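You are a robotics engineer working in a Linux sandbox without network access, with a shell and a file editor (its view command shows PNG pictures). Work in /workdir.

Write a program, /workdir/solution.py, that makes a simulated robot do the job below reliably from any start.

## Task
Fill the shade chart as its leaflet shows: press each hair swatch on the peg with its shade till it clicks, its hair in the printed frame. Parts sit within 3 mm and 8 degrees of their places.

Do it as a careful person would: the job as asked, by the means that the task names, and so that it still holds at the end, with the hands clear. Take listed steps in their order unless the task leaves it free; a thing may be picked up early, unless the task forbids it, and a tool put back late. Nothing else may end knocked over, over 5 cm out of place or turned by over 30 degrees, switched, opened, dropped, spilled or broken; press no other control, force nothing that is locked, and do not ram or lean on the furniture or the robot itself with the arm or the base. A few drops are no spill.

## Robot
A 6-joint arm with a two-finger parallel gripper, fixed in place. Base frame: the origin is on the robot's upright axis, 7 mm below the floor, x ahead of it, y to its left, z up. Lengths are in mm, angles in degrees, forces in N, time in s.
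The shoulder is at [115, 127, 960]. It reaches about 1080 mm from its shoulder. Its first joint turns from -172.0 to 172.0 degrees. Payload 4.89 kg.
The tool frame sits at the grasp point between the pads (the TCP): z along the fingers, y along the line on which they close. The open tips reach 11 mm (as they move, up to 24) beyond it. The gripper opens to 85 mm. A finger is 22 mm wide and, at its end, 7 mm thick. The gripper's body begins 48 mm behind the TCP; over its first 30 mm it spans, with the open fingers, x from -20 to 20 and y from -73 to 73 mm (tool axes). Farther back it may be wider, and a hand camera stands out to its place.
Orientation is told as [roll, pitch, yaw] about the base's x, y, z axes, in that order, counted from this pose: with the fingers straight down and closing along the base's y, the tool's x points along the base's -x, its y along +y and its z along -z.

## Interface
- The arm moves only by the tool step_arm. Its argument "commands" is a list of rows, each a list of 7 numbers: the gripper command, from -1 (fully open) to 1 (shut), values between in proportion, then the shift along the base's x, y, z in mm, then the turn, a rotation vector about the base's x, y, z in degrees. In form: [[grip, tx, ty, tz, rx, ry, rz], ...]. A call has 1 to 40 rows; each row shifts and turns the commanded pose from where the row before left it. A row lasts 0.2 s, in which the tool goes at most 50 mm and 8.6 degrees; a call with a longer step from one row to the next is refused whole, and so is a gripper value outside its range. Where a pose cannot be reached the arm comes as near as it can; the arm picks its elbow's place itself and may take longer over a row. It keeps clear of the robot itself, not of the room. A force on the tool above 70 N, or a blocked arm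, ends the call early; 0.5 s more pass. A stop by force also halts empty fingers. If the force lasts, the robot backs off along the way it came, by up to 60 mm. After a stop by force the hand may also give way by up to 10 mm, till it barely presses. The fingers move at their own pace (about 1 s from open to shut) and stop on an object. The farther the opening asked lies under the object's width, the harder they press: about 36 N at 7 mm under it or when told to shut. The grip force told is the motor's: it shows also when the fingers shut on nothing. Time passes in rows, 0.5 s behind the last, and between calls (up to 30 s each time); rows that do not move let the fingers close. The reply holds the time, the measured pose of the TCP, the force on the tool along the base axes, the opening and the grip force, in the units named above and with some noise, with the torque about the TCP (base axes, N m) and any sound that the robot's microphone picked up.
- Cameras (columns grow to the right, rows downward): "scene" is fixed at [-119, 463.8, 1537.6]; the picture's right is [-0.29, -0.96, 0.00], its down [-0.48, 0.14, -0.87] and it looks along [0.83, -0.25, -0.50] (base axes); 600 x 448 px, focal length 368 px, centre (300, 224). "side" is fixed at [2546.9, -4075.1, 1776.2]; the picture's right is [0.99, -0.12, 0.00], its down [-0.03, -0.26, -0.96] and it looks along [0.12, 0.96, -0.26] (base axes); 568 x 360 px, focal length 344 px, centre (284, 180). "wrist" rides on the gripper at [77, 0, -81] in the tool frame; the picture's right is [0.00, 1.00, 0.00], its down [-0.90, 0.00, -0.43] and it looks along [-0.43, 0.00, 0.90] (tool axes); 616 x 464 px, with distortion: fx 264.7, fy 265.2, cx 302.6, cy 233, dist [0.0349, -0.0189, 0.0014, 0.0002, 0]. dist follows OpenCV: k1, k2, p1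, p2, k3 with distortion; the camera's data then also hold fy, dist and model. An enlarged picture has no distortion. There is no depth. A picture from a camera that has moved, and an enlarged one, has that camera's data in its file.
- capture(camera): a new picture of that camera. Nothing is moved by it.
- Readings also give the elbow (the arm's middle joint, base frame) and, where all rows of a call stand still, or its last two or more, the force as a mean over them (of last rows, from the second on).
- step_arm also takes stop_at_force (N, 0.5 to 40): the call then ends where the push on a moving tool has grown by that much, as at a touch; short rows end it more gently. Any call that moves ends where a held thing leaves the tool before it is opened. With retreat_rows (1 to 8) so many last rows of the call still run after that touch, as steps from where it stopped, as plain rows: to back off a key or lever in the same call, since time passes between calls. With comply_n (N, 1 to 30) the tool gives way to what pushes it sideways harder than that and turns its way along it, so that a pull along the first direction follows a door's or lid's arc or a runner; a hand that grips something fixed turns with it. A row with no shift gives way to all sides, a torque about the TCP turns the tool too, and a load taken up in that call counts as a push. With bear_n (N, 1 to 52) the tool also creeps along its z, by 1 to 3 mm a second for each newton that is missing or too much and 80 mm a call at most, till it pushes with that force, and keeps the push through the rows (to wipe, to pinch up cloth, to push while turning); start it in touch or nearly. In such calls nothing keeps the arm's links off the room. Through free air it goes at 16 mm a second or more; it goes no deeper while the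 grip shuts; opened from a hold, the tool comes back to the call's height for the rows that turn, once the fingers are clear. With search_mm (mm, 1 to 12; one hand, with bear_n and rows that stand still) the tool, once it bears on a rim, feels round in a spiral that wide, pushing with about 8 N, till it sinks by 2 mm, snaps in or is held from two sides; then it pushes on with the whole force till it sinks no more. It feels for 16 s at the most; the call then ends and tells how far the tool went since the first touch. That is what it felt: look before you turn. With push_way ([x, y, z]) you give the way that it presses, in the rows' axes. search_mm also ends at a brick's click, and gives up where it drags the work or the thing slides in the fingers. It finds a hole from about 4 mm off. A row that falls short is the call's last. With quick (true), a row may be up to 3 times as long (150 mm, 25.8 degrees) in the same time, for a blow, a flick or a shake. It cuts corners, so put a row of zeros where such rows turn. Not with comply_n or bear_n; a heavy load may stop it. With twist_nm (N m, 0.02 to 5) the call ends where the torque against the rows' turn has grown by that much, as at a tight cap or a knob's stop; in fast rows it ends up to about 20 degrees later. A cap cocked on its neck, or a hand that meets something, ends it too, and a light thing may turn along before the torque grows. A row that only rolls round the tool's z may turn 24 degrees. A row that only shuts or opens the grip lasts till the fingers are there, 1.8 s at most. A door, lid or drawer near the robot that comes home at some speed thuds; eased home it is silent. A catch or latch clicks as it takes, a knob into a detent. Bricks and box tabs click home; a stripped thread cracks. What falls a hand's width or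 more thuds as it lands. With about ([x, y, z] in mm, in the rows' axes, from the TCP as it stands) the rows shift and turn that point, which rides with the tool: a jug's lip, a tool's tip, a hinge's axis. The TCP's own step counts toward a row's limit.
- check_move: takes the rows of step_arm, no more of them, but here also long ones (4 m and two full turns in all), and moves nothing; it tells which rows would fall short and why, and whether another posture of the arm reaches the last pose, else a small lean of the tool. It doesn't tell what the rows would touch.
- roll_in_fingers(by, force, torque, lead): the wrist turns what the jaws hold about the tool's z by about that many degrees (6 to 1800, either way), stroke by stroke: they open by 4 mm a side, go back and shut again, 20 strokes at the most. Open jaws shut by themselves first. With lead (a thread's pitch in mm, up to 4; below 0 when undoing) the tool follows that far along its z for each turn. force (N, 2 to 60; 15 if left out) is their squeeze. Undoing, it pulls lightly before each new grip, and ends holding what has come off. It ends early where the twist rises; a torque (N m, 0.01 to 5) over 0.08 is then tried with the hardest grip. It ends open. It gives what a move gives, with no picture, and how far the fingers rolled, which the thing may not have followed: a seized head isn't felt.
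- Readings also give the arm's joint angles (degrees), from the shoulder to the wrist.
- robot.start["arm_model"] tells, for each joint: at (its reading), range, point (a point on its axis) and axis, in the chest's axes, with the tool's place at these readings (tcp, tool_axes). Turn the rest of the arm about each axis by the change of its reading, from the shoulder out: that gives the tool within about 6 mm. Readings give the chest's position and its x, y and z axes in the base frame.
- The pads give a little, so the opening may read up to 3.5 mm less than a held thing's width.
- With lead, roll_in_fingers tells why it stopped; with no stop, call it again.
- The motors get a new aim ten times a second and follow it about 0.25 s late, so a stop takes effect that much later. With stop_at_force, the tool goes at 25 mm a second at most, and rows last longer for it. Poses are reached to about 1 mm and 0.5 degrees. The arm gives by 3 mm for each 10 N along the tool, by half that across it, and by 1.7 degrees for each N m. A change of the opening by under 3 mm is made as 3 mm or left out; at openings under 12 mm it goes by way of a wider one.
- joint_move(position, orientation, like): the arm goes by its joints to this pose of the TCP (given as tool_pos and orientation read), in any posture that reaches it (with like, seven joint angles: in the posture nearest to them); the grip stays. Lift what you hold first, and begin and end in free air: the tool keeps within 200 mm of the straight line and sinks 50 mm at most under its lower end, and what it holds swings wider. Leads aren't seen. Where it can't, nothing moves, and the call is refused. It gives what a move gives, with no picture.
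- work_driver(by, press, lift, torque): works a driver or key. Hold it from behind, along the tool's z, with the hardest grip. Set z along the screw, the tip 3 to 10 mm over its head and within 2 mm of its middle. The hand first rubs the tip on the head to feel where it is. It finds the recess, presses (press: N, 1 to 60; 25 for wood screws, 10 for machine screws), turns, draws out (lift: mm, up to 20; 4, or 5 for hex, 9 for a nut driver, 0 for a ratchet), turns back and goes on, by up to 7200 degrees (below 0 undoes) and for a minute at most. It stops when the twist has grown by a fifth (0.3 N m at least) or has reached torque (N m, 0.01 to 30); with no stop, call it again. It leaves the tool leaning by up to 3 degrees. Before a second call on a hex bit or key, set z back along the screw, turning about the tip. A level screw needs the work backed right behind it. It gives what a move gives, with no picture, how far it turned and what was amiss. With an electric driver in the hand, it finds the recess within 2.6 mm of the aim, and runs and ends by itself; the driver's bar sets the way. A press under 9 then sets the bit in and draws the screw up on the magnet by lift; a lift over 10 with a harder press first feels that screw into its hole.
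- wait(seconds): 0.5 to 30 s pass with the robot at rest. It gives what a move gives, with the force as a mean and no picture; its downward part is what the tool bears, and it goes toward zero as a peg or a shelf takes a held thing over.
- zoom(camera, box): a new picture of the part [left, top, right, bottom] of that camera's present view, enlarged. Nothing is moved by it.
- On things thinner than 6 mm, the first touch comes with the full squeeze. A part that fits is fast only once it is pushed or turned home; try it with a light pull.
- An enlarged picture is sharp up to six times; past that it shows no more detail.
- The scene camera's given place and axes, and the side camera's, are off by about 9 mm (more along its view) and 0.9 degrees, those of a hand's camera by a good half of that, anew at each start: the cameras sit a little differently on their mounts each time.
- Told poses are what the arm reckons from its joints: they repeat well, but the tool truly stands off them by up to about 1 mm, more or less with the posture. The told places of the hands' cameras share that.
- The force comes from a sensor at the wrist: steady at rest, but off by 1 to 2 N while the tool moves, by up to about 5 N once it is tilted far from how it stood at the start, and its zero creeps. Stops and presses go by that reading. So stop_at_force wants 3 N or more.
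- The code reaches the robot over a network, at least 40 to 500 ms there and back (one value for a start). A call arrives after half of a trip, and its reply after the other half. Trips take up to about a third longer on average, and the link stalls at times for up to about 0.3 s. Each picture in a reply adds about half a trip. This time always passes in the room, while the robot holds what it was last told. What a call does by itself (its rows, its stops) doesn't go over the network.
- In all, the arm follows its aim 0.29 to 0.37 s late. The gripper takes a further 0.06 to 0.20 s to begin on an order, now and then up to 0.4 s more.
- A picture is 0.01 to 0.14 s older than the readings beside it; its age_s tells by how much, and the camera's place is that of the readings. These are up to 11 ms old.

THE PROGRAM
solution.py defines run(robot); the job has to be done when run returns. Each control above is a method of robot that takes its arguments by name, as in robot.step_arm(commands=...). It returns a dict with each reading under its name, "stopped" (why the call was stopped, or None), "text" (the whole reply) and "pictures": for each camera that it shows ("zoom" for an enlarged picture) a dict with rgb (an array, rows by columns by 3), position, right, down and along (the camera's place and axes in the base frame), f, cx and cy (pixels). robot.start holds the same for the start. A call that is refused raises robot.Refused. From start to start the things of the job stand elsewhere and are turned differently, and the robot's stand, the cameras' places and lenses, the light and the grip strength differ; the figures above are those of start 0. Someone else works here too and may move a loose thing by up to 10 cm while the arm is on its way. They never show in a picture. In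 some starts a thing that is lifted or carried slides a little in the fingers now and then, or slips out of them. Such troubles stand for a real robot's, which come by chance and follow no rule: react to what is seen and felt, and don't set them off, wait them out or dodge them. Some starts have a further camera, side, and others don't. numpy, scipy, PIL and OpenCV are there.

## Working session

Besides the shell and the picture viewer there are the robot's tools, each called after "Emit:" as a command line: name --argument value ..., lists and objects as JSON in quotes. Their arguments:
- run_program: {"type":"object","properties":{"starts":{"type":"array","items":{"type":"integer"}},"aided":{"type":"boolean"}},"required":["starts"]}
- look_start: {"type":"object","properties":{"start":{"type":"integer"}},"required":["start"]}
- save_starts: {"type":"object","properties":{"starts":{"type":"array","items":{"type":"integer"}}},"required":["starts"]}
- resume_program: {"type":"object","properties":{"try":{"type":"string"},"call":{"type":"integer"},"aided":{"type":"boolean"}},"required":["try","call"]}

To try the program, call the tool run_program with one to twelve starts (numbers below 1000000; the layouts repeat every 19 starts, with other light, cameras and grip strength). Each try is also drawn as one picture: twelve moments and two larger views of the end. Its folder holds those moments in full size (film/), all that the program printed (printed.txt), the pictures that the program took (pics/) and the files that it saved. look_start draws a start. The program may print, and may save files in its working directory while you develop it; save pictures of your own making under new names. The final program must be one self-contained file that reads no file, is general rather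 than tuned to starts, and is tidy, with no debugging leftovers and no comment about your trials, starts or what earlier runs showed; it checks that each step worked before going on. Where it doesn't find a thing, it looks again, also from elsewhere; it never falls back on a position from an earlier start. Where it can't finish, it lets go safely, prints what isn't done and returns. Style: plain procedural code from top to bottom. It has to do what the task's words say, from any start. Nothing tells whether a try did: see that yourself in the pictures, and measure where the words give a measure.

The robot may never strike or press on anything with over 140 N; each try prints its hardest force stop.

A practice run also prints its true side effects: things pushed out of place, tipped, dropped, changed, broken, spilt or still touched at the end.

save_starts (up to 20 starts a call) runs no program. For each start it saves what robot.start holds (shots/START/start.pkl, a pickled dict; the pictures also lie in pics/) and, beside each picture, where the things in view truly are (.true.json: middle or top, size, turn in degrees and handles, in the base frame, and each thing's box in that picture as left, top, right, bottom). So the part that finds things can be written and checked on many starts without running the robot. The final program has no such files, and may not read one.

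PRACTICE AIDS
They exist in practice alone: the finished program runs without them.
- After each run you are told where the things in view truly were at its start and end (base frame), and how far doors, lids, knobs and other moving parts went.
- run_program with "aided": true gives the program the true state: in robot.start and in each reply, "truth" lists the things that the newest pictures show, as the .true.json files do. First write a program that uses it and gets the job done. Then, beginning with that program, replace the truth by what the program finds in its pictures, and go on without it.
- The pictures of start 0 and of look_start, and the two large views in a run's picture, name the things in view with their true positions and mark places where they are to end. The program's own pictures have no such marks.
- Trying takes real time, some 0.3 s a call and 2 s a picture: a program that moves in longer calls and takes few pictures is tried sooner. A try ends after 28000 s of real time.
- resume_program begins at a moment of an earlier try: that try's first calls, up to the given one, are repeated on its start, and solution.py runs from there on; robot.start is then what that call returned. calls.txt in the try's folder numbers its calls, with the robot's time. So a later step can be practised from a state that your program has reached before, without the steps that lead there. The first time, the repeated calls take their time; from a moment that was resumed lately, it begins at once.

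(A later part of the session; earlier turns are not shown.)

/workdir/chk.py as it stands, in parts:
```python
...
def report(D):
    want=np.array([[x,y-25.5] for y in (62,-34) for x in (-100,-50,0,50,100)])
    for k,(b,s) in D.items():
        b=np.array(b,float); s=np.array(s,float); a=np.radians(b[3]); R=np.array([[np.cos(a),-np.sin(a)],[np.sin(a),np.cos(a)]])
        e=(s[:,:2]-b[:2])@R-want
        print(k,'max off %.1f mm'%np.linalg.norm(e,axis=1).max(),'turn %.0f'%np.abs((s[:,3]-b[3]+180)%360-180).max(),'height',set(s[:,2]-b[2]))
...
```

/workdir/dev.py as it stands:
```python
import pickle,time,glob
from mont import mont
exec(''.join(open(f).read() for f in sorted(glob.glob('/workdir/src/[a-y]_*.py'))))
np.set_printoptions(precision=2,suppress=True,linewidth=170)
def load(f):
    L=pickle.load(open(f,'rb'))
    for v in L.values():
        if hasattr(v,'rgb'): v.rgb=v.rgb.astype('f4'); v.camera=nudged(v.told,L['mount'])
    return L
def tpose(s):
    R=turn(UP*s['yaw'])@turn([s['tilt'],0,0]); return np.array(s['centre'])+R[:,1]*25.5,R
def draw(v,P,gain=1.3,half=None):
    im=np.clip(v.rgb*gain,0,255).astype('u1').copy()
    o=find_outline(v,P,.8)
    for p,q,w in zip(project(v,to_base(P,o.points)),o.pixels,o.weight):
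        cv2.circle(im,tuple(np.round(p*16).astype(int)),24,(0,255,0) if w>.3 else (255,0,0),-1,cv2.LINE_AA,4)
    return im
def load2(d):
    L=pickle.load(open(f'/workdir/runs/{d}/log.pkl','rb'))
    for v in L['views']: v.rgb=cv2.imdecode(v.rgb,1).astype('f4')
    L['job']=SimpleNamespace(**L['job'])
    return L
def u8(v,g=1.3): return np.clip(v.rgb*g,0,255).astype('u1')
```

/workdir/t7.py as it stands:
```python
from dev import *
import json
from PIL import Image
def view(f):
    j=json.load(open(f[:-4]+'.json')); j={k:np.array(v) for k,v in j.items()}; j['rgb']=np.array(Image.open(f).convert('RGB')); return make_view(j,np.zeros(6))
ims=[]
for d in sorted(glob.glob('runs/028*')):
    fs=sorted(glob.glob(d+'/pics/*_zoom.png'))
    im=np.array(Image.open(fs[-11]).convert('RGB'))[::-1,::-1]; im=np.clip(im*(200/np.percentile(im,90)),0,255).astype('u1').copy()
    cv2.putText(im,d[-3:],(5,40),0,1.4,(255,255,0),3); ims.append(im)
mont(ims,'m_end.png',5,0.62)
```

Emit:
run_program --starts '[140,141,142,143,144,145,146,147,148,149]'

```text
start 140: the program ran to its end; ended at 344 s after 217 calls; force stops 0; side effects: none; picture: runs/038_start140/film.png
truly, at the start (base frame, mm): shade chart board middle [623.0, 299.0, 761.0], turned -45.0 degrees; hair swatch middle [835.0, 205.0, 758.0], turned 51.0 degrees; hair swatch middle [496.0, 436.0, 758.0], turned -60.0 degrees; hair swatch middle [578.0, 61.0, 758.0], turned -119.0 degrees; hair swatch middle [384.0, 290.0, 758.0], turned -59.0 degrees; hair swatch middle [928.0, 167.0, 758.0], turned -1.0 degrees; hair swatch middle [809.0, 87.0, 758.0], turned 155.0 degrees; hair swatch middle [564.0, 599.0, 758.0], turned 67.0 degrees; hair swatch middle [428.0, 379.0, 758.0], turned -16.0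 degrees; hair swatch middle [668.0, 82.0, 758.0], turned 90.0 degrees; hair swatch middle [456.0, 500.0, 758.0], turned -174.0 degrees
truly, at the end (base frame, mm): shade chart board middle [623.0, 298.0, 761.0], turned -45.0 degrees; hair swatch middle [578.0, 395.0, 773.0], turned -45.0 degrees; hair swatch middle [613.0, 360.0, 773.0], turned -45.0 degrees; hair swatch middle [649.0, 324.0, 773.0], turned -45.0 degrees; hair swatch middle [684.0, 289.0, 773.0], turned -45.0 degrees; hair swatch middle [720.0, 254.0, 773.0], turned -46.0 degrees; hair swatch middle [510.0, 327.0, 773.0], turned -46.0 degrees; hair swatch middle [546.0, 292.0, 773.0], turned -45.0 degrees; hair swatch middle [581.0, 257.0, 773.0], turned -46.0 degrees; hair swatch middle [617.0, 221.0, 773.0], turned -45.0 degrees; hair swatch middle [652.0, 186.0, 773.0], turned -45.0 degrees; shade chart leaflet middle [825.0, 441.0, 883.0], turned -46.0 degrees
The chart is filled.

start 141: the program ran to its end; ended at 358 s after 238 calls; force stops 0; side effects: none; picture: runs/038_start141/film.png
truly, at the start (base frame, mm): shade chart board middle [337.0, 626.0, 760.0], turned -7.0 degrees; hair swatch middle [533.0, 695.0, 757.0], turned 17.0 degrees; hair swatch middle [128.0, 741.0, 757.0], turned -112.0 degrees; hair swatch middle [651.0, 680.0, 757.0], turned 73.0 degrees; hair swatch middle [157.0, 643.0, 757.0], turned 164.0 degrees; hair swatch middle [661.0, 791.0, 757.0], turned -70.0 degrees; hair swatch middle [309.0, 460.0, 757.0], turned -62.0 degrees; hair swatch middle [120.0, 495.0, 757.0], turned -26.0 degrees; hair swatch middle [82.0, 832.0, 757.0], turned -77.0 degrees; hair swatch middle [552.0, 488.0, 757.0], turned -7.0 degrees; hair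 swatch middle [65.0, 607.0, 757.0], turned -89.0 degrees
truly, at the end (base frame, mm): shade chart board middle [337.0, 626.0, 760.0], turned -7.0 degrees; hair swatch middle [242.0, 674.0, 772.0], turned -7.0 degrees; hair swatch middle [292.0, 668.0, 772.0], turned -7.0 degrees; hair swatch middle [341.0, 662.0, 772.0], turned -7.0 degrees; hair swatch middle [391.0, 656.0, 772.0], turned -6.0 degrees; hair swatch middle [440.0, 650.0, 772.0], turned -7.0 degrees; hair swatch middle [230.0, 579.0, 772.0], turned -7.0 degrees; hair swatch middle [280.0, 573.0, 772.0], turned -7.0 degrees; hair swatch middle [329.0, 567.0, 772.0], turned -7.0 degrees; hair swatch middle [379.0, 561.0, 772.0], turned -7.0 degrees; hair swatch middle [429.0, 554.0, 772.0], turned -7.0 degrees; shade chart leaflet middle [355.0, 891.0, 882.0], turned -5.0 degrees
The chart is filled.

start 142: the program ran to its end; ended at 404 s after 235 calls; force stops 0; side effects: none; picture: runs/038_start142/film.png
truly, at the start (base frame, mm): shade chart board middle [298.0, 736.0, 761.0], turned 1.0 degrees; hair swatch middle [512.0, 665.0, 758.0], turned 103.0 degrees; hair swatch middle [43.0, 806.0, 758.0], turned 175.0 degrees; hair swatch middle [560.0, 901.0, 758.0], turned -15.0 degrees; hair swatch middle [209.0, 526.0, 758.0], turned -165.0 degrees; hair swatch middle [538.0, 777.0, 758.0], turned 166.0 degrees; hair swatch middle [590.0, 612.0, 758.0], turned 110.0 degrees; hair swatch middle [298.0, 550.0, 758.0], turned 82.0 degrees; hair swatch middle [96.0, 612.0, 758.0], turned -104.0 degrees; hair swatch middle [502.0, 561.0, 758.0], turned -71.0 degrees; hair swatch middle [135.0, 525.0, 758.0], turned 121.0 degrees
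truly, at the end (base frame, mm): shade chart board middle [298.0, 736.0, 761.0], turned 1.0 degrees; hair swatch middle [197.0, 770.0, 773.0], turned 2.0 degrees; hair swatch middle [247.0, 772.0, 773.0], turned 2.0 degrees; hair swatch middle [297.0, 773.0, 773.0], turned 2.0 degrees; hair swatch middle [347.0, 774.0, 773.0], turned 2.0 degrees; hair swatch middle [397.0, 775.0, 773.0], turned 1.0 degrees; hair swatch middle [199.0, 674.0, 773.0], turned 1.0 degrees; hair swatch middle [249.0, 676.0, 773.0], turned 2.0 degrees; hair swatch middle [299.0, 677.0, 773.0], turned 1.0 degrees; hair swatch middle [350.0, 678.0, 773.0], turned 2.0 degrees; hair swatch middle [399.0, 679.0, 773.0], turned 2.0 degrees; shade chart leaflet middle [258.0, 983.0, 882.0], turned 6.0 degrees
The chart is filled.

start 143: the program ran to its end; ended at 452 s after 280 calls; force stops 0; side effects: none; picture: runs/038_start143/film.png
truly, at the start (base frame, mm): shade chart board middle [688.0, 359.0, 753.0], turned -46.0 degrees; hair swatch middle [845.0, 183.0, 750.0], turned 15.0 degrees; hair swatch middle [581.0, 646.0, 750.0], turned 158.0 degrees; hair swatch middle [1000.0, 333.0, 750.0], turned -42.0 degrees; hair swatch middle [480.0, 272.0, 750.0], turned 47.0 degrees; hair swatch middle [766.0, 35.0, 750.0], turned 38.0 degrees; hair swatch middle [775.0, 140.0, 750.0], turned 87.0 degrees; hair swatch middle [533.0, 563.0, 750.0], turned 65.0 degrees; hair swatch middle [458.0, 487.0, 750.0], turned -3.0 degrees; hair swatch middle [996.0, 211.0, 750.0], turned -39.0 degrees; hair swatch middle [393.0, 334.0, 750.0], turned 36.0 degrees
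truly, at the end (base frame, mm): shade chart board middle [688.0, 359.0, 753.0], turned -46.0 degrees; hair swatch middle [645.0, 456.0, 765.0], turned -46.0 degrees; hair swatch middle [680.0, 420.0, 765.0], turned -45.0 degrees; hair swatch middle [715.0, 384.0, 765.0], turned -45.0 degrees; hair swatch middle [749.0, 349.0, 765.0], turned -46.0 degrees; hair swatch middle [784.0, 313.0, 765.0], turned -46.0 degrees; hair swatch middle [576.0, 389.0, 765.0], turned -46.0 degrees; hair swatch middle [611.0, 353.0, 765.0], turned -45.0 degrees; hair swatch middle [645.0, 318.0, 765.0], turned -46.0 degrees; hair swatch middle [680.0, 282.0, 765.0], turned -47.0 degrees; hair swatch middle [715.0, 246.0, 765.0], turned -46.0 degrees; shade chart leaflet middle [853.0, 543.0, 875.0], turned -42.0 degrees
Swatch 5N slipped out of the fingers.
Swatch 6C slipped out of the fingers.
Swatch 9G slipped out of the fingers.
The chart is filled.

start 144: the program ran to its end; ended at 523 s after 245 calls; force stops 0; side effects: none; picture: runs/038_start144/film.png
truly, at the start (base frame, mm): shade chart board middle [246.0, 675.0, 750.0], turned 96.0 degrees; hair swatch middle [440.0, 737.0, 747.0], turned -17.0 degrees; hair swatch middle [-17.0, 754.0, 747.0], turned -162.0 degrees; hair swatch middle [583.0, 816.0, 747.0], turned 40.0 degrees; hair swatch middle [76.0, 598.0, 747.0], turned 96.0 degrees; hair swatch middle [445.0, 841.0, 747.0], turned -52.0 degrees; hair swatch middle [567.0, 673.0, 747.0], turned 175.0 degrees; hair swatch middle [-31.0, 629.0, 747.0], turned -161.0 degrees; hair swatch middle [62.0, 762.0, 747.0], turned 31.0 degrees; hair swatch middle [500.0, 763.0, 747.0], turned 15.0 degrees; hair swatch middle [14.0, 524.0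, 747.0], turned 16.0 degrees
truly, at the end (base frame, mm): shade chart board middle [246.0, 675.0, 750.0], turned 96.0 degrees; hair swatch middle [221.0, 571.0, 762.0], turned 96.0 degrees; hair swatch middle [215.0, 621.0, 762.0], turned 96.0 degrees; hair swatch middle [210.0, 671.0, 762.0], turned 96.0 degrees; hair swatch middle [204.0, 720.0, 762.0], turned 97.0 degrees; hair swatch middle [199.0, 770.0, 762.0], turned 97.0 degrees; hair swatch middle [316.0, 582.0, 762.0], turned 96.0 degrees; hair swatch middle [311.0, 631.0, 762.0], turned 96.0 degrees; hair swatch middle [305.0, 681.0, 762.0], turned 96.0 degrees; hair swatch middle [300.0, 731.0, 762.0], turned 96.0 degrees; hair swatch middle [294.0, 780.0, 762.0], turned 96.0 degrees; shade chart leaflet middle [212.0, 984.0, 871.0], turned 5.0 degrees
The chart is filled.

start 145: the program ran to its end; ended at 687 s after 370 calls; force stops 0; side effects: none; picture: runs/038_start145/film.png
truly, at the start (base frame, mm): shade chart board middle [390.0, 766.0, 743.0], turned -8.0 degrees; hair swatch middle [485.0, 575.0, 741.0], turned -99.0 degrees; hair swatch middle [262.0, 586.0, 741.0], turned 58.0 degrees; hair swatch middle [349.0, 586.0, 741.0], turned -94.0 degrees; hair swatch middle [681.0, 665.0, 741.0], turned 131.0 degrees; hair swatch middle [182.0, 686.0, 741.0], turned 155.0 degrees; hair swatch middle [583.0, 679.0, 741.0], turned -172.0 degrees
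truly, at the end (base frame, mm): shade chart board middle [392.0, 766.0, 743.0], turned -8.0 degrees; hair swatch middle [298.0, 817.0, 755.0], turned -10.0 degrees; hair swatch middle [348.0, 810.0, 755.0], turned -10.0 degrees; hair swatch middle [398.0, 802.0, 755.0], turned -8.0 degrees; hair swatch middle [447.0, 795.0, 755.0], turned -10.0 degrees; hair swatch middle [497.0, 788.0, 755.0], turned -9.0 degrees; hair swatch middle [285.0, 722.0, 755.0], turned -8.0 degrees; hair swatch middle [334.0, 715.0, 755.0], turned -9.0 degrees; hair swatch middle [384.0, 707.0, 755.0], turned -8.0 degrees; hair swatch middle [433.0, 700.0, 755.0], turned -9.0 degrees; hair swatch middle [483.0, 693.0, 755.0], turned -8.0 degrees; shade chart leaflet middle [439.0, 998.0, 865.0], turned -6.0 degrees
Swatch 1N slipped out of the fingers.
The grip on swatch 1N missed.
Swatch 1N slipped out of the fingers.
Swatch 6C slipped out of the fingers.
Swatch 10P slipped out of the fingers.
The chart is filled.

start 146: the program ran to its end; ended at 478 s after 279 calls; force stops 0; side effects: none; picture: runs/038_start146/film.png
truly, at the start (base frame, mm): shade chart board middle [284.0, 585.0, 755.0], turned 92.0 degrees; hair swatch middle [488.0, 718.0, 753.0], turned -170.0 degrees; hair swatch middle [47.0, 556.0, 753.0], turned 140.0 degrees; hair swatch middle [537.0, 650.0, 753.0], turned 88.0 degrees; hair swatch middle [135.0, 589.0, 753.0], turned -2.0 degrees; hair swatch middle [525.0, 551.0, 753.0], turned -56.0 degrees; hair swatch middle [653.0, 576.0, 753.0], turned -114.0 degrees; hair swatch middle [92.0, 778.0, 753.0], turned -132.0 degrees; hair swatch middle [361.0, 760.0, 753.0], turned -105.0 degrees; hair swatch middle [591.0,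 882.0, 753.0], turned 165.0 degrees; hair swatch middle [80.0, 663.0, 753.0], turned -110.0 degrees
truly, at the end (base frame, mm): shade chart board middle [286.0, 583.0, 755.0], turned 92.0 degrees; hair swatch middle [252.0, 483.0, 767.0], turned 93.0 degrees; hair swatch middle [251.0, 532.0, 767.0], turned 92.0 degrees; hair swatch middle [249.0, 582.0, 767.0], turned 92.0 degrees; hair swatch middle [247.0, 632.0, 767.0], turned 91.0 degrees; hair swatch middle [246.0, 682.0, 767.0], turned 92.0 degrees; hair swatch middle [348.0, 486.0, 767.0], turned 92.0 degrees; hair swatch middle [347.0, 535.0, 767.0], turned 92.0 degrees; hair swatch middle [345.0, 585.0, 767.0], turned 91.0 degrees; hair swatch middle [343.0, 635.0, 767.0], turned 92.0 degrees; hair swatch middle [342.0, 685.0, 767.0], turned 92.0 degrees; shade chart leaflet middle [224.0, 928.0, 877.0], turned 0.0 degrees
The grip on swatch 7R missed.
Swatch 5V slipped out of the fingers.
The chart is filled.

start 147: the program ran to its end; ended at 510 s after 275 calls; force stops 0; side effects: none; picture: runs/038_start147/film.png
truly, at the start (base frame, mm): shade chart board middle [671.0, -86.0, 743.0], turned -128.0 degrees; hair swatch middle [485.0, -206.0, 740.0], turned -4.0 degrees; hair swatch middle [624.0, 109.0, 740.0], turned -31.0 degrees; hair swatch middle [399.0, -139.0, 740.0], turned 149.0 degrees; hair swatch middle [662.0, 198.0, 740.0], turned 113.0 degrees; hair swatch middle [515.0, 12.0, 740.0], turned -80.0 degrees; hair swatch middle [547.0, -408.0, 740.0], turned -110.0 degrees; hair swatch middle [857.0, 117.0, 740.0], turned 66.0 degrees; hair swatch middle [768.0, 95.0, 740.0], turned -37.0 degrees; hair swatch middle [440.0, -378.0, 740.0],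 turned -90.0 degrees; hair swatch middle [756.0, 193.0, 740.0], turned 53.0 degrees
truly, at the end (base frame, mm): shade chart board middle [670.0, -86.0, 743.0], turned -128.0 degrees; hair swatch middle [761.0, -31.0, 755.0], turned -129.0 degrees; hair swatch middle [730.0, -70.0, 755.0], turned -128.0 degrees; hair swatch middle [699.0, -109.0, 755.0], turned -128.0 degrees; hair swatch middle [668.0, -148.0, 755.0], turned -128.0 degrees; hair swatch middle [637.0, -188.0, 755.0], turned -128.0 degrees; hair swatch middle [686.0, 29.0, 755.0], turned -128.0 degrees; hair swatch middle [655.0, -10.0, 755.0], turned -129.0 degrees; hair swatch middle [624.0, -50.0, 755.0], turned -129.0 degrees; hair swatch middle [593.0, -89.0, 755.0], turned -128.0 degrees; hair swatch middle [562.0, -128.0, 755.0], turned -128.0 degrees; shade chart leaflet middle [839.0, -257.0, 865.0], turned -127.0 degrees
Swatch 5N slipped out of the fingers.
Swatch 6C slipped out of the fingers.
Swatch 6C slipped out of the fingers.
Swatch 6C slipped out of the fingers.
The chart is filled.

start 148: the program ran to its end; ended at 483 s after 258 calls; force stops 0; side effects: none; picture: runs/038_start148/film.png
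truly, at the start (base frame, mm): shade chart board middle [432.0, 634.0, 743.0], turned -8.0 degrees; hair swatch middle [689.0, 577.0, 740.0], turned 125.0 degrees; hair swatch middle [252.0, 738.0, 740.0], turned 92.0 degrees; hair swatch middle [502.0, 436.0, 740.0], turned -30.0 degrees; hair swatch middle [253.0, 482.0, 740.0], turned -171.0 degrees; hair swatch middle [779.0, 528.0, 740.0], turned 166.0 degrees; hair swatch middle [626.0, 632.0, 740.0], turned 161.0 degrees; hair swatch middle [201.0, 857.0, 740.0], turned 158.0 degrees; hair swatch middle [193.0, 656.0, 740.0], turned -35.0 degrees; hair swatch middle [426.0, 454.0, 740.0], turned 158.0 degrees; hair swatch middle [156.0, 514.0, 740.0], turned 154.0 degrees
truly, at the end (base frame, mm): shade chart board middle [433.0, 633.0, 743.0], turned -8.0 degrees; hair swatch middle [339.0, 683.0, 755.0], turned -7.0 degrees; hair swatch middle [389.0, 676.0, 755.0], turned -8.0 degrees; hair swatch middle [438.0, 669.0, 755.0], turned -9.0 degrees; hair swatch middle [487.0, 662.0, 755.0], turned -9.0 degrees; hair swatch middle [537.0, 655.0, 755.0], turned -8.0 degrees; hair swatch middle [325.0, 588.0, 755.0], turned -8.0 degrees; hair swatch middle [374.0, 581.0, 755.0], turned -10.0 degrees; hair swatch middle [424.0, 574.0, 755.0], turned -8.0 degrees; hair swatch middle [474.0, 567.0, 755.0], turned -8.0 degrees; hair swatch middle [523.0, 560.0, 755.0], turned -9.0 degrees; shade chart leaflet middle [483.0, 868.0, 864.0], turned -6.0 degrees
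The grip on swatch PINK missed.
The chart is filled.

start 149: the program ran to its end; ended at 438 s after 263 calls; force stops 0; side effects: none; picture: runs/038_start149/film.png
truly, at the start (base frame, mm): shade chart board middle [253.0, 671.0, 761.0], turned 2.0 degrees; hair swatch middle [439.0, 784.0, 758.0], turned -35.0 degrees; hair swatch middle [79.0, 763.0, 758.0], turned -174.0 degrees; hair swatch middle [483.0, 678.0, 758.0], turned 9.0 degrees; hair swatch middle [63.0, 497.0, 758.0], turned -12.0 degrees; hair swatch middle [363.0, 496.0, 758.0], turned 126.0 degrees; hair swatch middle [575.0, 787.0, 758.0], turned 123.0 degrees; hair swatch middle [5.0, 651.0, 758.0], turned 20.0 degrees; hair swatch middle [79.0, 646.0, 758.0], turned 18.0 degrees; hair swatch middle [545.0, 516.0, 758.0], turned 72.0 degrees; hair swatch middle [-12.0, 558.0, 758.0], turned -138.0 degrees
truly, at the end (base frame, mm): shade chart board middle [253.0, 671.0, 761.0], turned 2.0 degrees; hair swatch middle [153.0, 704.0, 773.0], turned 2.0 degrees; hair swatch middle [202.0, 706.0, 773.0], turned 1.0 degrees; hair swatch middle [252.0, 707.0, 773.0], turned 1.0 degrees; hair swatch middle [302.0, 709.0, 773.0], turned 2.0 degrees; hair swatch middle [353.0, 710.0, 773.0], turned 3.0 degrees; hair swatch middle [155.0, 608.0, 773.0], turned 2.0 degrees; hair swatch middle [205.0, 610.0, 773.0], turned 2.0 degrees; hair swatch middle [255.0, 611.0, 773.0], turned 2.0 degrees; hair swatch middle [305.0, 613.0, 773.0], turned 2.0 degrees; hair swatch middle [355.0, 614.0, 773.0], turned 1.0 degrees; shade chart leaflet middle [233.0, 923.0, 883.0], turned 2.0 degrees
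Swatch 1N slipped out of the fingers.
Swatch 1N slipped out of the fingers.
The chart is filled.
```

Emit:
run_program --starts '[150,151,152,153,154,155,156,157,158]'

```text
start 150: the program ran to its end; ended at 540 s after 273 calls; force stops 0; side effects: none; picture: runs/039_start150/film.png
truly, at the start (base frame, mm): shade chart board middle [707.0, 438.0, 753.0], turned -40.0 degrees; hair swatch middle [914.0, 387.0, 751.0], turned 124.0 degrees; hair swatch middle [463.0, 399.0, 751.0], turned 10.0 degrees; hair swatch middle [599.0, 606.0, 751.0], turned 125.0 degrees; hair swatch middle [602.0, 307.0, 751.0], turned 146.0 degrees; hair swatch middle [1007.0, 344.0, 751.0], turned 85.0 degrees; hair swatch middle [527.0, 323.0, 751.0], turned 17.0 degrees; hair swatch middle [380.0, 453.0, 751.0], turned -91.0 degrees; hair swatch middle [859.0, 268.0, 751.0], turned 170.0 degrees; hair swatch middle [520.0, 628.0, 751.0], turned -45.0 degrees
truly, at the end (base frame, mm): shade chart board middle [706.0, 436.0, 753.0], turned -39.0 degrees; hair swatch middle [652.0, 528.0, 766.0], turned -40.0 degrees; hair swatch middle [691.0, 496.0, 766.0], turned -40.0 degrees; hair swatch middle [729.0, 464.0, 766.0], turned -39.0 degrees; hair swatch middle [768.0, 433.0, 766.0], turned -39.0 degrees; hair swatch middle [807.0, 401.0, 766.0], turned -40.0 degrees; hair swatch middle [591.0, 454.0, 766.0], turned -40.0 degrees; hair swatch middle [630.0, 422.0, 766.0], turned -40.0 degrees; hair swatch middle [668.0, 390.0, 766.0], turned -40.0 degrees; hair swatch middle [707.0, 358.0, 766.0], turned -39.0 degrees; hair swatch middle [746.0, 327.0, 766.0], turned -39.0 degrees; shade chart leaflet middle [855.0, 630.0, 875.0], turned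 -38.0 degrees
Swatch PINK slipped out of the fingers.
The chart is filled.

start 151: the program ran to its end; ended at 536 s after 269 calls; force stops 0; side effects: none; picture: runs/039_start151/film.png
truly, at the start (base frame, mm): shade chart board middle [605.0, 367.0, 749.0], turned -43.0 degrees; hair swatch middle [800.0, 244.0, 747.0], turned -42.0 degrees; hair swatch middle [501.0, 504.0, 747.0], turned -33.0 degrees; hair swatch middle [504.0, 605.0, 747.0], turned 135.0 degrees; hair swatch middle [558.0, 140.0, 747.0], turned 158.0 degrees; hair swatch middle [660.0, 142.0, 747.0], turned -95.0 degrees; hair swatch middle [405.0, 510.0, 747.0], turned 22.0 degrees; hair swatch middle [388.0, 289.0, 747.0], turned -161.0 degrees; hair swatch middle [891.0, 222.0, 747.0], turned 173.0 degrees; hair swatch middle [310.0, 409.0, 747.0], turned 24.0 degrees
truly, at the end (base frame, mm): shade chart board middle [603.0, 366.0, 749.0], turned -43.0 degrees; hair swatch middle [555.0, 461.0, 761.0], turned -43.0 degrees; hair swatch middle [592.0, 427.0, 761.0], turned -43.0 degrees; hair swatch middle [628.0, 393.0, 761.0], turned -43.0 degrees; hair swatch middle [665.0, 359.0, 761.0], turned -43.0 degrees; hair swatch middle [702.0, 325.0, 761.0], turned -43.0 degrees; hair swatch middle [490.0, 391.0, 761.0], turned -43.0 degrees; hair swatch middle [526.0, 357.0, 761.0], turned -43.0 degrees; hair swatch middle [563.0, 323.0, 761.0], turned -43.0 degrees; hair swatch middle [600.0, 289.0, 761.0], turned -42.0 degrees; hair swatch middle [636.0, 255.0, 761.0], turned -43.0 degrees; shade chart leaflet middle [766.0, 533.0, 871.0], turned -42.0 degrees
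The grip on swatch 9G missed.
The chart is filled.

start 152: the program ran to its end; ended at 458 s after 261 calls; force stops 0; side effects: none; picture: runs/039_start152/film.png
truly, at the start (base frame, mm): shade chart board middle [725.0, 352.0, 754.0], turned -40.0 degrees; hair swatch middle [528.0, 401.0, 752.0], turned -20.0 degrees; hair swatch middle [438.0, 359.0, 752.0], turned -20.0 degrees; hair swatch middle [606.0, 508.0, 752.0], turned -11.0 degrees; hair swatch middle [671.0, 648.0, 752.0], turned -9.0 degrees; hair swatch middle [953.0, 252.0, 752.0], turned 91.0 degrees; hair swatch middle [573.0, 597.0, 752.0], turned 89.0 degrees
truly, at the end (base frame, mm): shade chart board middle [725.0, 351.0, 754.0], turned -40.0 degrees; hair swatch middle [671.0, 443.0, 766.0], turned -40.0 degrees; hair swatch middle [709.0, 411.0, 766.0], turned -40.0 degrees; hair swatch middle [748.0, 379.0, 766.0], turned -40.0 degrees; hair swatch middle [786.0, 347.0, 766.0], turned -40.0 degrees; hair swatch middle [825.0, 315.0, 766.0], turned -40.0 degrees; hair swatch middle [610.0, 369.0, 766.0], turned -40.0 degrees; hair swatch middle [648.0, 337.0, 766.0], turned -40.0 degrees; hair swatch middle [686.0, 306.0, 766.0], turned -41.0 degrees; hair swatch middle [725.0, 274.0, 766.0], turned -41.0 degrees; hair swatch middle [763.0, 241.0, 766.0], turned -40.0 degrees; shade chart leaflet middle [901.0, 509.0, 876.0], turned -38.0 degrees
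The grip on swatch 10P missed.
The chart is filled.

start 153: the program ran to its end; ended at 447 s after 267 calls; force stops 0; side effects: none; picture: runs/039_start153/film.png
truly, at the start (base frame, mm): shade chart board middle [434.0, 782.0, 747.0], turned -3.0 degrees; hair swatch middle [707.0, 696.0, 744.0], turned 61.0 degrees; hair swatch middle [163.0, 886.0, 744.0], turned -45.0 degrees; hair swatch middle [557.0, 604.0, 744.0], turned 45.0 degrees; hair swatch middle [231.0, 661.0, 744.0], turned -129.0 degrees; hair swatch middle [347.0, 634.0, 744.0], turned 76.0 degrees; hair swatch middle [479.0, 579.0, 744.0], turned 172.0 degrees; hair swatch middle [152.0, 787.0, 744.0], turned 123.0 degrees; hair swatch middle [153.0, 630.0, 744.0], turned -29.0 degrees; hair swatch middle [689.0, 595.0, 744.0], turned 133.0 degrees; hair swatch middle [293.0, 574.0, 744.0], turned 59.0 degrees
truly, at the end (base frame, mm): shade chart board middle [434.0, 781.0, 747.0], turned -3.0 degrees; hair swatch middle [336.0, 823.0, 759.0], turned -3.0 degrees; hair swatch middle [386.0, 820.0, 759.0], turned -3.0 degrees; hair swatch middle [436.0, 818.0, 759.0], turned -3.0 degrees; hair swatch middle [486.0, 815.0, 759.0], turned -3.0 degrees; hair swatch middle [536.0, 813.0, 759.0], turned -3.0 degrees; hair swatch middle [331.0, 727.0, 759.0], turned -3.0 degrees; hair swatch middle [381.0, 724.0, 759.0], turned -4.0 degrees; hair swatch middle [431.0, 722.0, 759.0], turned -3.0 degrees; hair swatch middle [481.0, 719.0, 759.0], turned -3.0 degrees; hair swatch middle [531.0, 717.0, 759.0], turned -3.0 degrees; shade chart leaflet middle [438.0, 1022.0, 868.0], turned -1.0 degrees
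Swatch 7R slipped out of the fingers.
The chart is filled.

start 154: the program ran to its end; ended at 413 s after 242 calls; force stops 0; side effects: none; picture: runs/039_start154/film.png
truly, at the start (base frame, mm): shade chart board middle [331.0, 675.0, 754.0], turned 2.0 degrees; hair swatch middle [116.0, 807.0, 751.0], turned 27.0 degrees; hair swatch middle [331.0, 491.0, 751.0], turned -72.0 degrees; hair swatch middle [101.0, 520.0, 751.0], turned -128.0 degrees; hair swatch middle [571.0, 649.0, 751.0], turned 85.0 degrees; hair swatch middle [506.0, 500.0, 751.0], turned 56.0 degrees; hair swatch middle [76.0, 673.0, 751.0], turned -95.0 degrees; hair swatch middle [166.0, 606.0, 751.0], turned -4.0 degrees; hair swatch middle [631.0, 567.0, 751.0], turned 68.0 degrees; hair swatch middle [221.0, 478.0, 751.0], turned -19.0 degrees
truly, at the end (base frame, mm): shade chart board middle [331.0, 674.0, 754.0], turned 2.0 degrees; hair swatch middle [229.0, 707.0, 766.0], turned 2.0 degrees; hair swatch middle [279.0, 709.0, 766.0], turned 2.0 degrees; hair swatch middle [329.0, 711.0, 766.0], turned 2.0 degrees; hair swatch middle [379.0, 712.0, 766.0], turned 2.0 degrees; hair swatch middle [429.0, 714.0, 766.0], turned 2.0 degrees; hair swatch middle [233.0, 611.0, 766.0], turned 2.0 degrees; hair swatch middle [283.0, 613.0, 766.0], turned 3.0 degrees; hair swatch middle [333.0, 615.0, 766.0], turned 2.0 degrees; hair swatch middle [382.0, 616.0, 766.0], turned 1.0 degrees; hair swatch middle [433.0, 618.0, 766.0], turned 2.0 degrees; shade chart leaflet middle [395.0, 930.0, 875.0], turned 3.0 degrees
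Swatch 1N slipped out of the fingers.
The chart is filled.

start 155: the program ran to its end; ended at 635 s after 289 calls; force stops 0; side effects: none; picture: runs/039_start155/film.png
truly, at the start (base frame, mm): shade chart board middle [242.0, 680.0, 743.0], turned 7.0 degrees; hair swatch middle [535.0, 815.0, 741.0], turned 153.0 degrees; hair swatch middle [438.0, 770.0, 741.0], turned -148.0 degrees; hair swatch middle [79.0, 493.0, 741.0], turned 156.0 degrees; hair swatch middle [459.0, 631.0, 741.0], turned 124.0 degrees; hair swatch middle [557.0, 612.0, 741.0], turned 108.0 degrees; hair swatch middle [19.0, 594.0, 741.0], turned 100.0 degrees; hair swatch middle [380.0, 524.0, 741.0], turned 65.0 degrees; hair swatch middle [216.0, 496.0, 741.0], turned 144.0 degrees
truly, at the end (base frame, mm): shade chart board middle [242.0, 680.0, 743.0], turned 7.0 degrees; hair swatch middle [138.0, 703.0, 756.0], turned 7.0 degrees; hair swatch middle [187.0, 710.0, 756.0], turned 7.0 degrees; hair swatch middle [237.0, 716.0, 756.0], turned 8.0 degrees; hair swatch middle [286.0, 723.0, 756.0], turned 7.0 degrees; hair swatch middle [336.0, 729.0, 756.0], turned 7.0 degrees; hair swatch middle [150.0, 608.0, 756.0], turned 8.0 degrees; hair swatch middle [200.0, 615.0, 756.0], turned 8.0 degrees; hair swatch middle [250.0, 621.0, 756.0], turned 8.0 degrees; hair swatch middle [299.0, 628.0, 756.0], turned 7.0 degrees; hair swatch middle [349.0, 634.0, 756.0], turned 8.0 degrees; shade chart leaflet middle [218.0, 935.0, 865.0], turned 6.0 degrees
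Swatch 5N slipped out of the fingers.
The grip on swatch 6C missed.
Swatch 6C slipped out of the fingers.
Swatch 6C slipped out of the fingers.
Swatch 9G slipped out of the fingers.
The chart is filled.

start 156: the program ran to its end; ended at 438 s after 247 calls; force stops 0; side effects: none; picture: runs/039_start156/film.png
truly, at the start (base frame, mm): shade chart board middle [271.0, 767.0, 750.0], turned -5.0 degrees; hair swatch middle [39.0, 608.0, 747.0], turned -95.0 degrees; hair swatch middle [562.0, 818.0, 747.0], turned -131.0 degrees; hair swatch middle [63.0, 756.0, 747.0], turned -101.0 degrees; hair swatch middle [375.0, 569.0, 747.0], turned -138.0 degrees; hair swatch middle [-30.0, 770.0, 747.0], turned -5.0 degrees; hair swatch middle [-23.0, 962.0, 747.0], turned -173.0 degrees; hair swatch middle [465.0, 807.0, 747.0], turned 147.0 degrees; hair swatch middle [265.0, 590.0, 747.0], turned 118.0 degrees
truly, at the end (base frame, mm): shade chart board middle [272.0, 766.0, 750.0], turned -5.0 degrees; hair swatch middle [175.0, 812.0, 762.0], turned -6.0 degrees; hair swatch middle [225.0, 808.0, 762.0], turned -6.0 degrees; hair swatch middle [275.0, 803.0, 762.0], turned -5.0 degrees; hair swatch middle [325.0, 798.0, 762.0], turned -5.0 degrees; hair swatch middle [375.0, 793.0, 762.0], turned -5.0 degrees; hair swatch middle [166.0, 717.0, 762.0], turned -5.0 degrees; hair swatch middle [216.0, 712.0, 762.0], turned -6.0 degrees; hair swatch middle [266.0, 707.0, 762.0], turned -6.0 degrees; hair swatch middle [316.0, 703.0, 762.0], turned -5.0 degrees; hair swatch middle [366.0, 698.0, 762.0], turned -5.0 degrees; shade chart leaflet middle [256.0, 1016.0, 871.0], turned 2.0 degrees
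The chart is filled.

start 157: the program ran to its end; ended at 434 s after 256 calls; force stops 0; side effects: none; picture: runs/039_start157/film.png
truly, at the start (base frame, mm): shade chart board middle [635.0, 360.0, 745.0], turned -42.0 degrees; hair swatch middle [674.0, 133.0, 742.0], turned -53.0 degrees; hair swatch middle [452.0, 539.0, 742.0], turned 136.0 degrees; hair swatch middle [756.0, 65.0, 742.0], turned -162.0 degrees; hair swatch middle [596.0, 161.0, 742.0], turned -20.0 degrees; hair swatch middle [741.0, 187.0, 742.0], turned -159.0 degrees; hair swatch middle [392.0, 318.0, 742.0], turned 48.0 degrees; hair swatch middle [402.0, 443.0, 742.0], turned -100.0 degrees; hair swatch middle [518.0, 218.0, 742.0], turned -6.0 degrees; hair swatch middle [547.0, 578.0, 742.0], turned -95.0 degrees
truly, at the end (base frame, mm): shade chart board middle [634.0, 359.0, 745.0], turned -42.0 degrees; hair swatch middle [584.0, 453.0, 757.0], turned -41.0 degrees; hair swatch middle [621.0, 420.0, 757.0], turned -42.0 degrees; hair swatch middle [658.0, 387.0, 757.0], turned -41.0 degrees; hair swatch middle [695.0, 353.0, 757.0], turned -42.0 degrees; hair swatch middle [733.0, 320.0, 757.0], turned -42.0 degrees; hair swatch middle [520.0, 382.0, 757.0], turned -42.0 degrees; hair swatch middle [557.0, 348.0, 757.0], turned -42.0 degrees; hair swatch middle [594.0, 315.0, 757.0], turned -42.0 degrees; hair swatch middle [631.0, 282.0, 757.0], turned -42.0 degrees; hair swatch middle [669.0, 248.0, 757.0], turned -42.0 degrees; shade chart leaflet middle [809.0, 537.0, 866.0], turned -44.0 degrees
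Swatch 6C slipped out of the fingers.
The chart is filled.

start 158: the program ran to its end; ended at 504 s after 289 calls; force stops 0; side effects: none; picture: runs/039_start158/film.png
truly, at the start (base frame, mm): shade chart board middle [287.0, 769.0, 756.0], turned 8.0 degrees; hair swatch middle [492.0, 744.0, 753.0], turned -179.0 degrees; hair swatch middle [15.0, 986.0, 753.0], turned -171.0 degrees; hair swatch middle [564.0, 850.0, 753.0], turned 173.0 degrees; hair swatch middle [72.0, 853.0, 753.0], turned 121.0 degrees; hair swatch middle [247.0, 573.0, 753.0], turned -12.0 degrees; hair swatch middle [405.0, 561.0, 753.0], turned -111.0 degrees; hair swatch middle [18.0, 604.0, 753.0], turned 164.0 degrees; hair swatch middle [103.0, 764.0, 753.0], turned -2.0 degrees; hair swatch middle [510.0, 620.0, 753.0], turned 167.0 degrees; hair swatch middle [42.0, 709.0, 753.0], turned 14.0 degrees
truly, at the end (base frame, mm): shade chart board middle [288.0, 766.0, 756.0], turned 8.0 degrees; hair swatch middle [184.0, 788.0, 768.0], turned 9.0 degrees; hair swatch middle [233.0, 795.0, 768.0], turned 8.0 degrees; hair swatch middle [283.0, 802.0, 768.0], turned 8.0 degrees; hair swatch middle [332.0, 809.0, 768.0], turned 8.0 degrees; hair swatch middle [382.0, 816.0, 768.0], turned 8.0 degrees; hair swatch middle [197.0, 693.0, 768.0], turned 8.0 degrees; hair swatch middle [246.0, 700.0, 768.0], turned 8.0 degrees; hair swatch middle [296.0, 707.0, 768.0], turned 8.0 degrees; hair swatch middle [346.0, 714.0, 768.0], turned 9.0 degrees; hair swatch middle [395.0, 721.0, 768.0], turned 8.0 degrees; shade chart leaflet middle [313.0, 1019.0, 877.0], turned -2.0 degrees
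Swatch 6C slipped out of the fingers.
Swatch 7R slipped out of the fingers.
Swatch BLUE slipped out of the fingers.
The chart is filled.
```

```bash
cd /workdir && sed -i "s#runs/028\*#runs/03[89]*#" t7.py && python3 t7.py; cmp solution.py runs/039_start158/solution.py && cmp solution.py runs/038_start140/solution.py && echo same
echo slips $(cat runs/03[89]*/printed.txt | grep -c slipped) in $(grep -l slipped runs/03[89]*/printed.txt | wc -l); echo misses $(cat runs/03[89]*/printed.txt | grep -c missed) in $(grep -l missed runs/03[89]*/printed.txt | wc -l); echo filled $(cat runs/03[89]*/printed.txt | grep -c filled)
cat > chk2.py <<'E'
from chk import report
report({
140:((623,298,761,-45),[(578,395,773,-45),(613,360,773,-45),(649,324,773,-45),(684,289,773,-45),(720,254,773,-46),(510,327,773,-46),(546,292,773,-45),(581,257,773,-46),(617,221,773,-45),(652,186,773,-45)]),
141:((337,626,760,-7),[(242,674,772,-7),(292,668,772,-7),(341,662,772,-7),(391,656,772,-6),(440,650,772,-7),(230,579,772,-7),(280,573,772,-7),(329,567,772,-7),(379,561,772,-7),(429,554,772,-7)]),
142:((298,736,761,1),[(197,770,773,2),(247,772,773,2),(297,773,773,2),(347,774,773,2),(397,775,773,1),(199,674,773,1),(249,676,773,2),(299,677,773,1),(350,678,773,2),(399,679,773,2)]),
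143:((688,359,753,-46),[(645,456,765,-46),(680,420,765,-45),(715,384,765,-45),(749,349,765,-46),(784,313,765,-46),(576,389,765,-46),(611,353,765,-45),(645,318,765,-46),(680,282,765,-47),(715,246,765,-46)]),
144:((246,675,750,96),[(221,571,762,96),(215,621,762,96),(210,671,762,96),(204,720,762,97),(199,770,762,97),(316,582,762,96),(311,631,762,96),(305,681,762,96),(300,731,762,96),(294,780,762,96)]),
145:((392,766,743,-8),[(298,817,755,-10),(348,810,755,-10),(398,802,755,-8),(447,795,755,-10),(497,788,755,-9),(285,722,755,-8),(334,715,755,-9),(384,707,755,-8),(433,700,755,-9),(483,693,755,-8)]),
146:((286,583,755,92),[(252,483,767,93),(251,532,767,92),(249,582,767,92),(247,632,767,91),(246,682,767,92),(348,486,767,92),(347,535,767,92),(345,585,767,91),(343,635,767,92),(342,685,767,92)]),
147:((670,-86,743,-128),[(761,-31,755,-129),(730,-70,755,-128),(699,-109,755,-128),(668,-148,755,-128),(637,-188,755,-128),(686,29,755,-128),(655,-10,755,-129),(624,-50,755,-129),(593,-89,755,-128),(562,-128,755,-128)]),
148:((433,633,743,-8),[(339,683,755,-7),(389,676,755,-8),(438,669,755,-9),(487,662,755,-9),(537,655,755,-8),(325,588,755,-8),(374,581,755,-10),(424,574,755,-8),(474,567,755,-8),(523,560,755,-9)]),
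149:((253,671,761,2),[(153,704,773,2),(202,706,773,1),(252,707,773,1),(302,709,773,2),(353,710,773,3),(155,608,773,2),(205,610,773,2),(255,611,773,2),(305,613,773,2),(355,614,773,1)]),
150:((706,436,753,-39),[(652,528,766,-40),(691,496,766,-40),(729,464,766,-39),(768,433,766,-39),(807,401,766,-40),(591,454,766,-40),(630,422,766,-40),(668,390,766,-40),(707,358,766,-39),(746,327,766,-39)]),
151:((603,366,749,-43),[(555,461,761,-43),(592,427,761,-43),(628,393,761,-43),(665,359,761,-43),(702,325,761,-43),(490,391,761,-43),(526,357,761,-43),(563,323,761,-43),(600,289,761,-42),(636,255,761,-43)]),
152:((725,351,754,-40),[(671,443,766,-40),(709,411,766,-40),(748,379,766,-40),(786,347,766,-40),(825,315,766,-40),(610,369,766,-40),(648,337,766,-40),(686,306,766,-41),(725,274,766,-41),(763,241,766,-40)]),
153:((434,781,747,-3),[(336,823,759,-3),(386,820,759,-3),(436,818,759,-3),(486,815,759,-3),(536,813,759,-3),(331,727,759,-3),(381,724,759,-4),(431,722,759,-3),(481,719,759,-3),(531,717,759,-3)]),
154:((331,674,754,2),[(229,707,766,2),(279,709,766,2),(329,711,766,2),(379,712,766,2),(429,714,766,2),(233,611,766,2),(283,613,766,3),(333,615,766,2),(382,616,766,1),(433,618,766,2)]),
155:((242,680,743,7),[(138,703,756,7),(187,710,756,7),(237,716,756,8),(286,723,756,7),(336,729,756,7),(150,608,756,8),(200,615,756,8),(250,621,756,8),(299,628,756,7),(349,634,756,8)]),
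156:((272,766,750,-5),[(175,812,762,-6),(225,808,762,-6),(275,803,762,-5),(325,798,762,-5),(375,793,762,-5),(166,717,762,-5),(216,712,762,-6),(266,707,762,-6),(316,703,762,-5),(366,698,762,-5)]),
157:((634,359,745,-42),[(584,453,757,-41),(621,420,757,-42),(658,387,757,-41),(695,353,757,-42),(733,320,757,-42),(520,382,757,-42),(557,348,757,-42),(594,315,757,-42),(631,282,757,-42),(669,248,757,-42)]),
158:((288,766,756,8),[(184,788,768,9),(233,795,768,8),(283,802,768,8),(332,809,768,8),(382,816,768,8),(197,693,768,8),(246,700,768,8),(296,707,768,8),(346,714,768,9),(395,721,768,8)]),
})
E
python3 chk2.py
```

```text
same
slips 25 in 11
misses 6 in 6
filled 19
140 max off 1.1 mm turn 1 height {np.float64(12.0)}
141 max off 0.8 mm turn 1 height {np.float64(12.0)}
142 max off 1.1 mm turn 1 height {np.float64(12.0)}
143 max off 0.8 mm turn 1 height {np.float64(12.0)}
144 max off 1.1 mm turn 1 height {np.float64(12.0)}
145 max off 1.0 mm turn 2 height {np.float64(12.0)}
146 max off 1.6 mm turn 1 height {np.float64(12.0)}
147 max off 1.5 mm turn 1 height {np.float64(12.0)}
148 max off 1.2 mm turn 2 height {np.float64(12.0)}
149 max off 1.6 mm turn 1 height {np.float64(12.0)}
150 max off 1.3 mm turn 1 height {np.float64(13.0)}
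151 max off 1.2 mm turn 1 height {np.float64(12.0)}
152 max off 1.2 mm turn 1 height {np.float64(12.0)}
153 max off 0.8 mm turn 1 height {np.float64(12.0)}
154 max off 1.1 mm turn 1 height {np.float64(12.0)}
155 max off 1.4 mm turn 1 height {np.float64(13.0)}
156 max off 2.0 mm turn 1 height {np.float64(12.0)}
157 max off 1.0 mm turn 1 height {np.float64(12.0)}
158 max off 0.8 mm turn 1 height {np.float64(12.0)}
```

View /workdir/m_end.png

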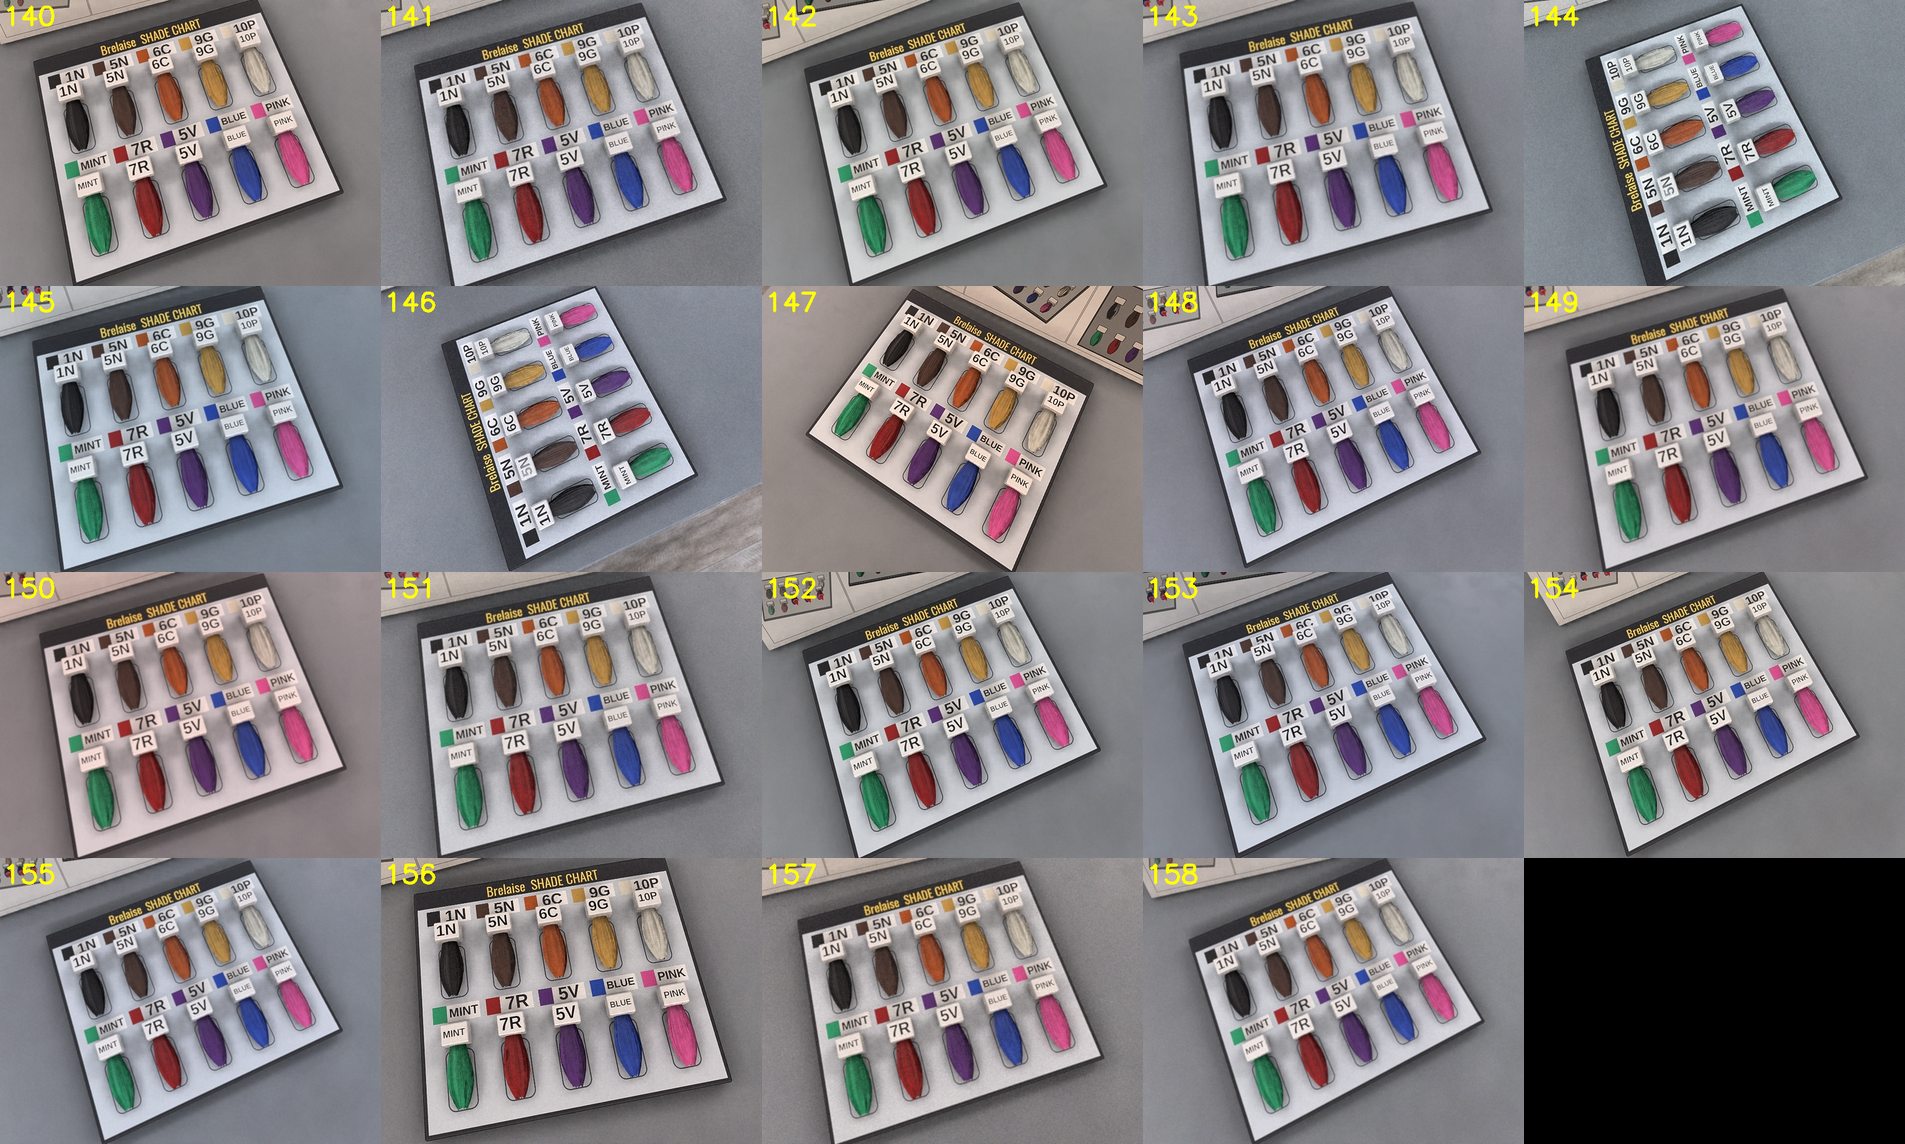

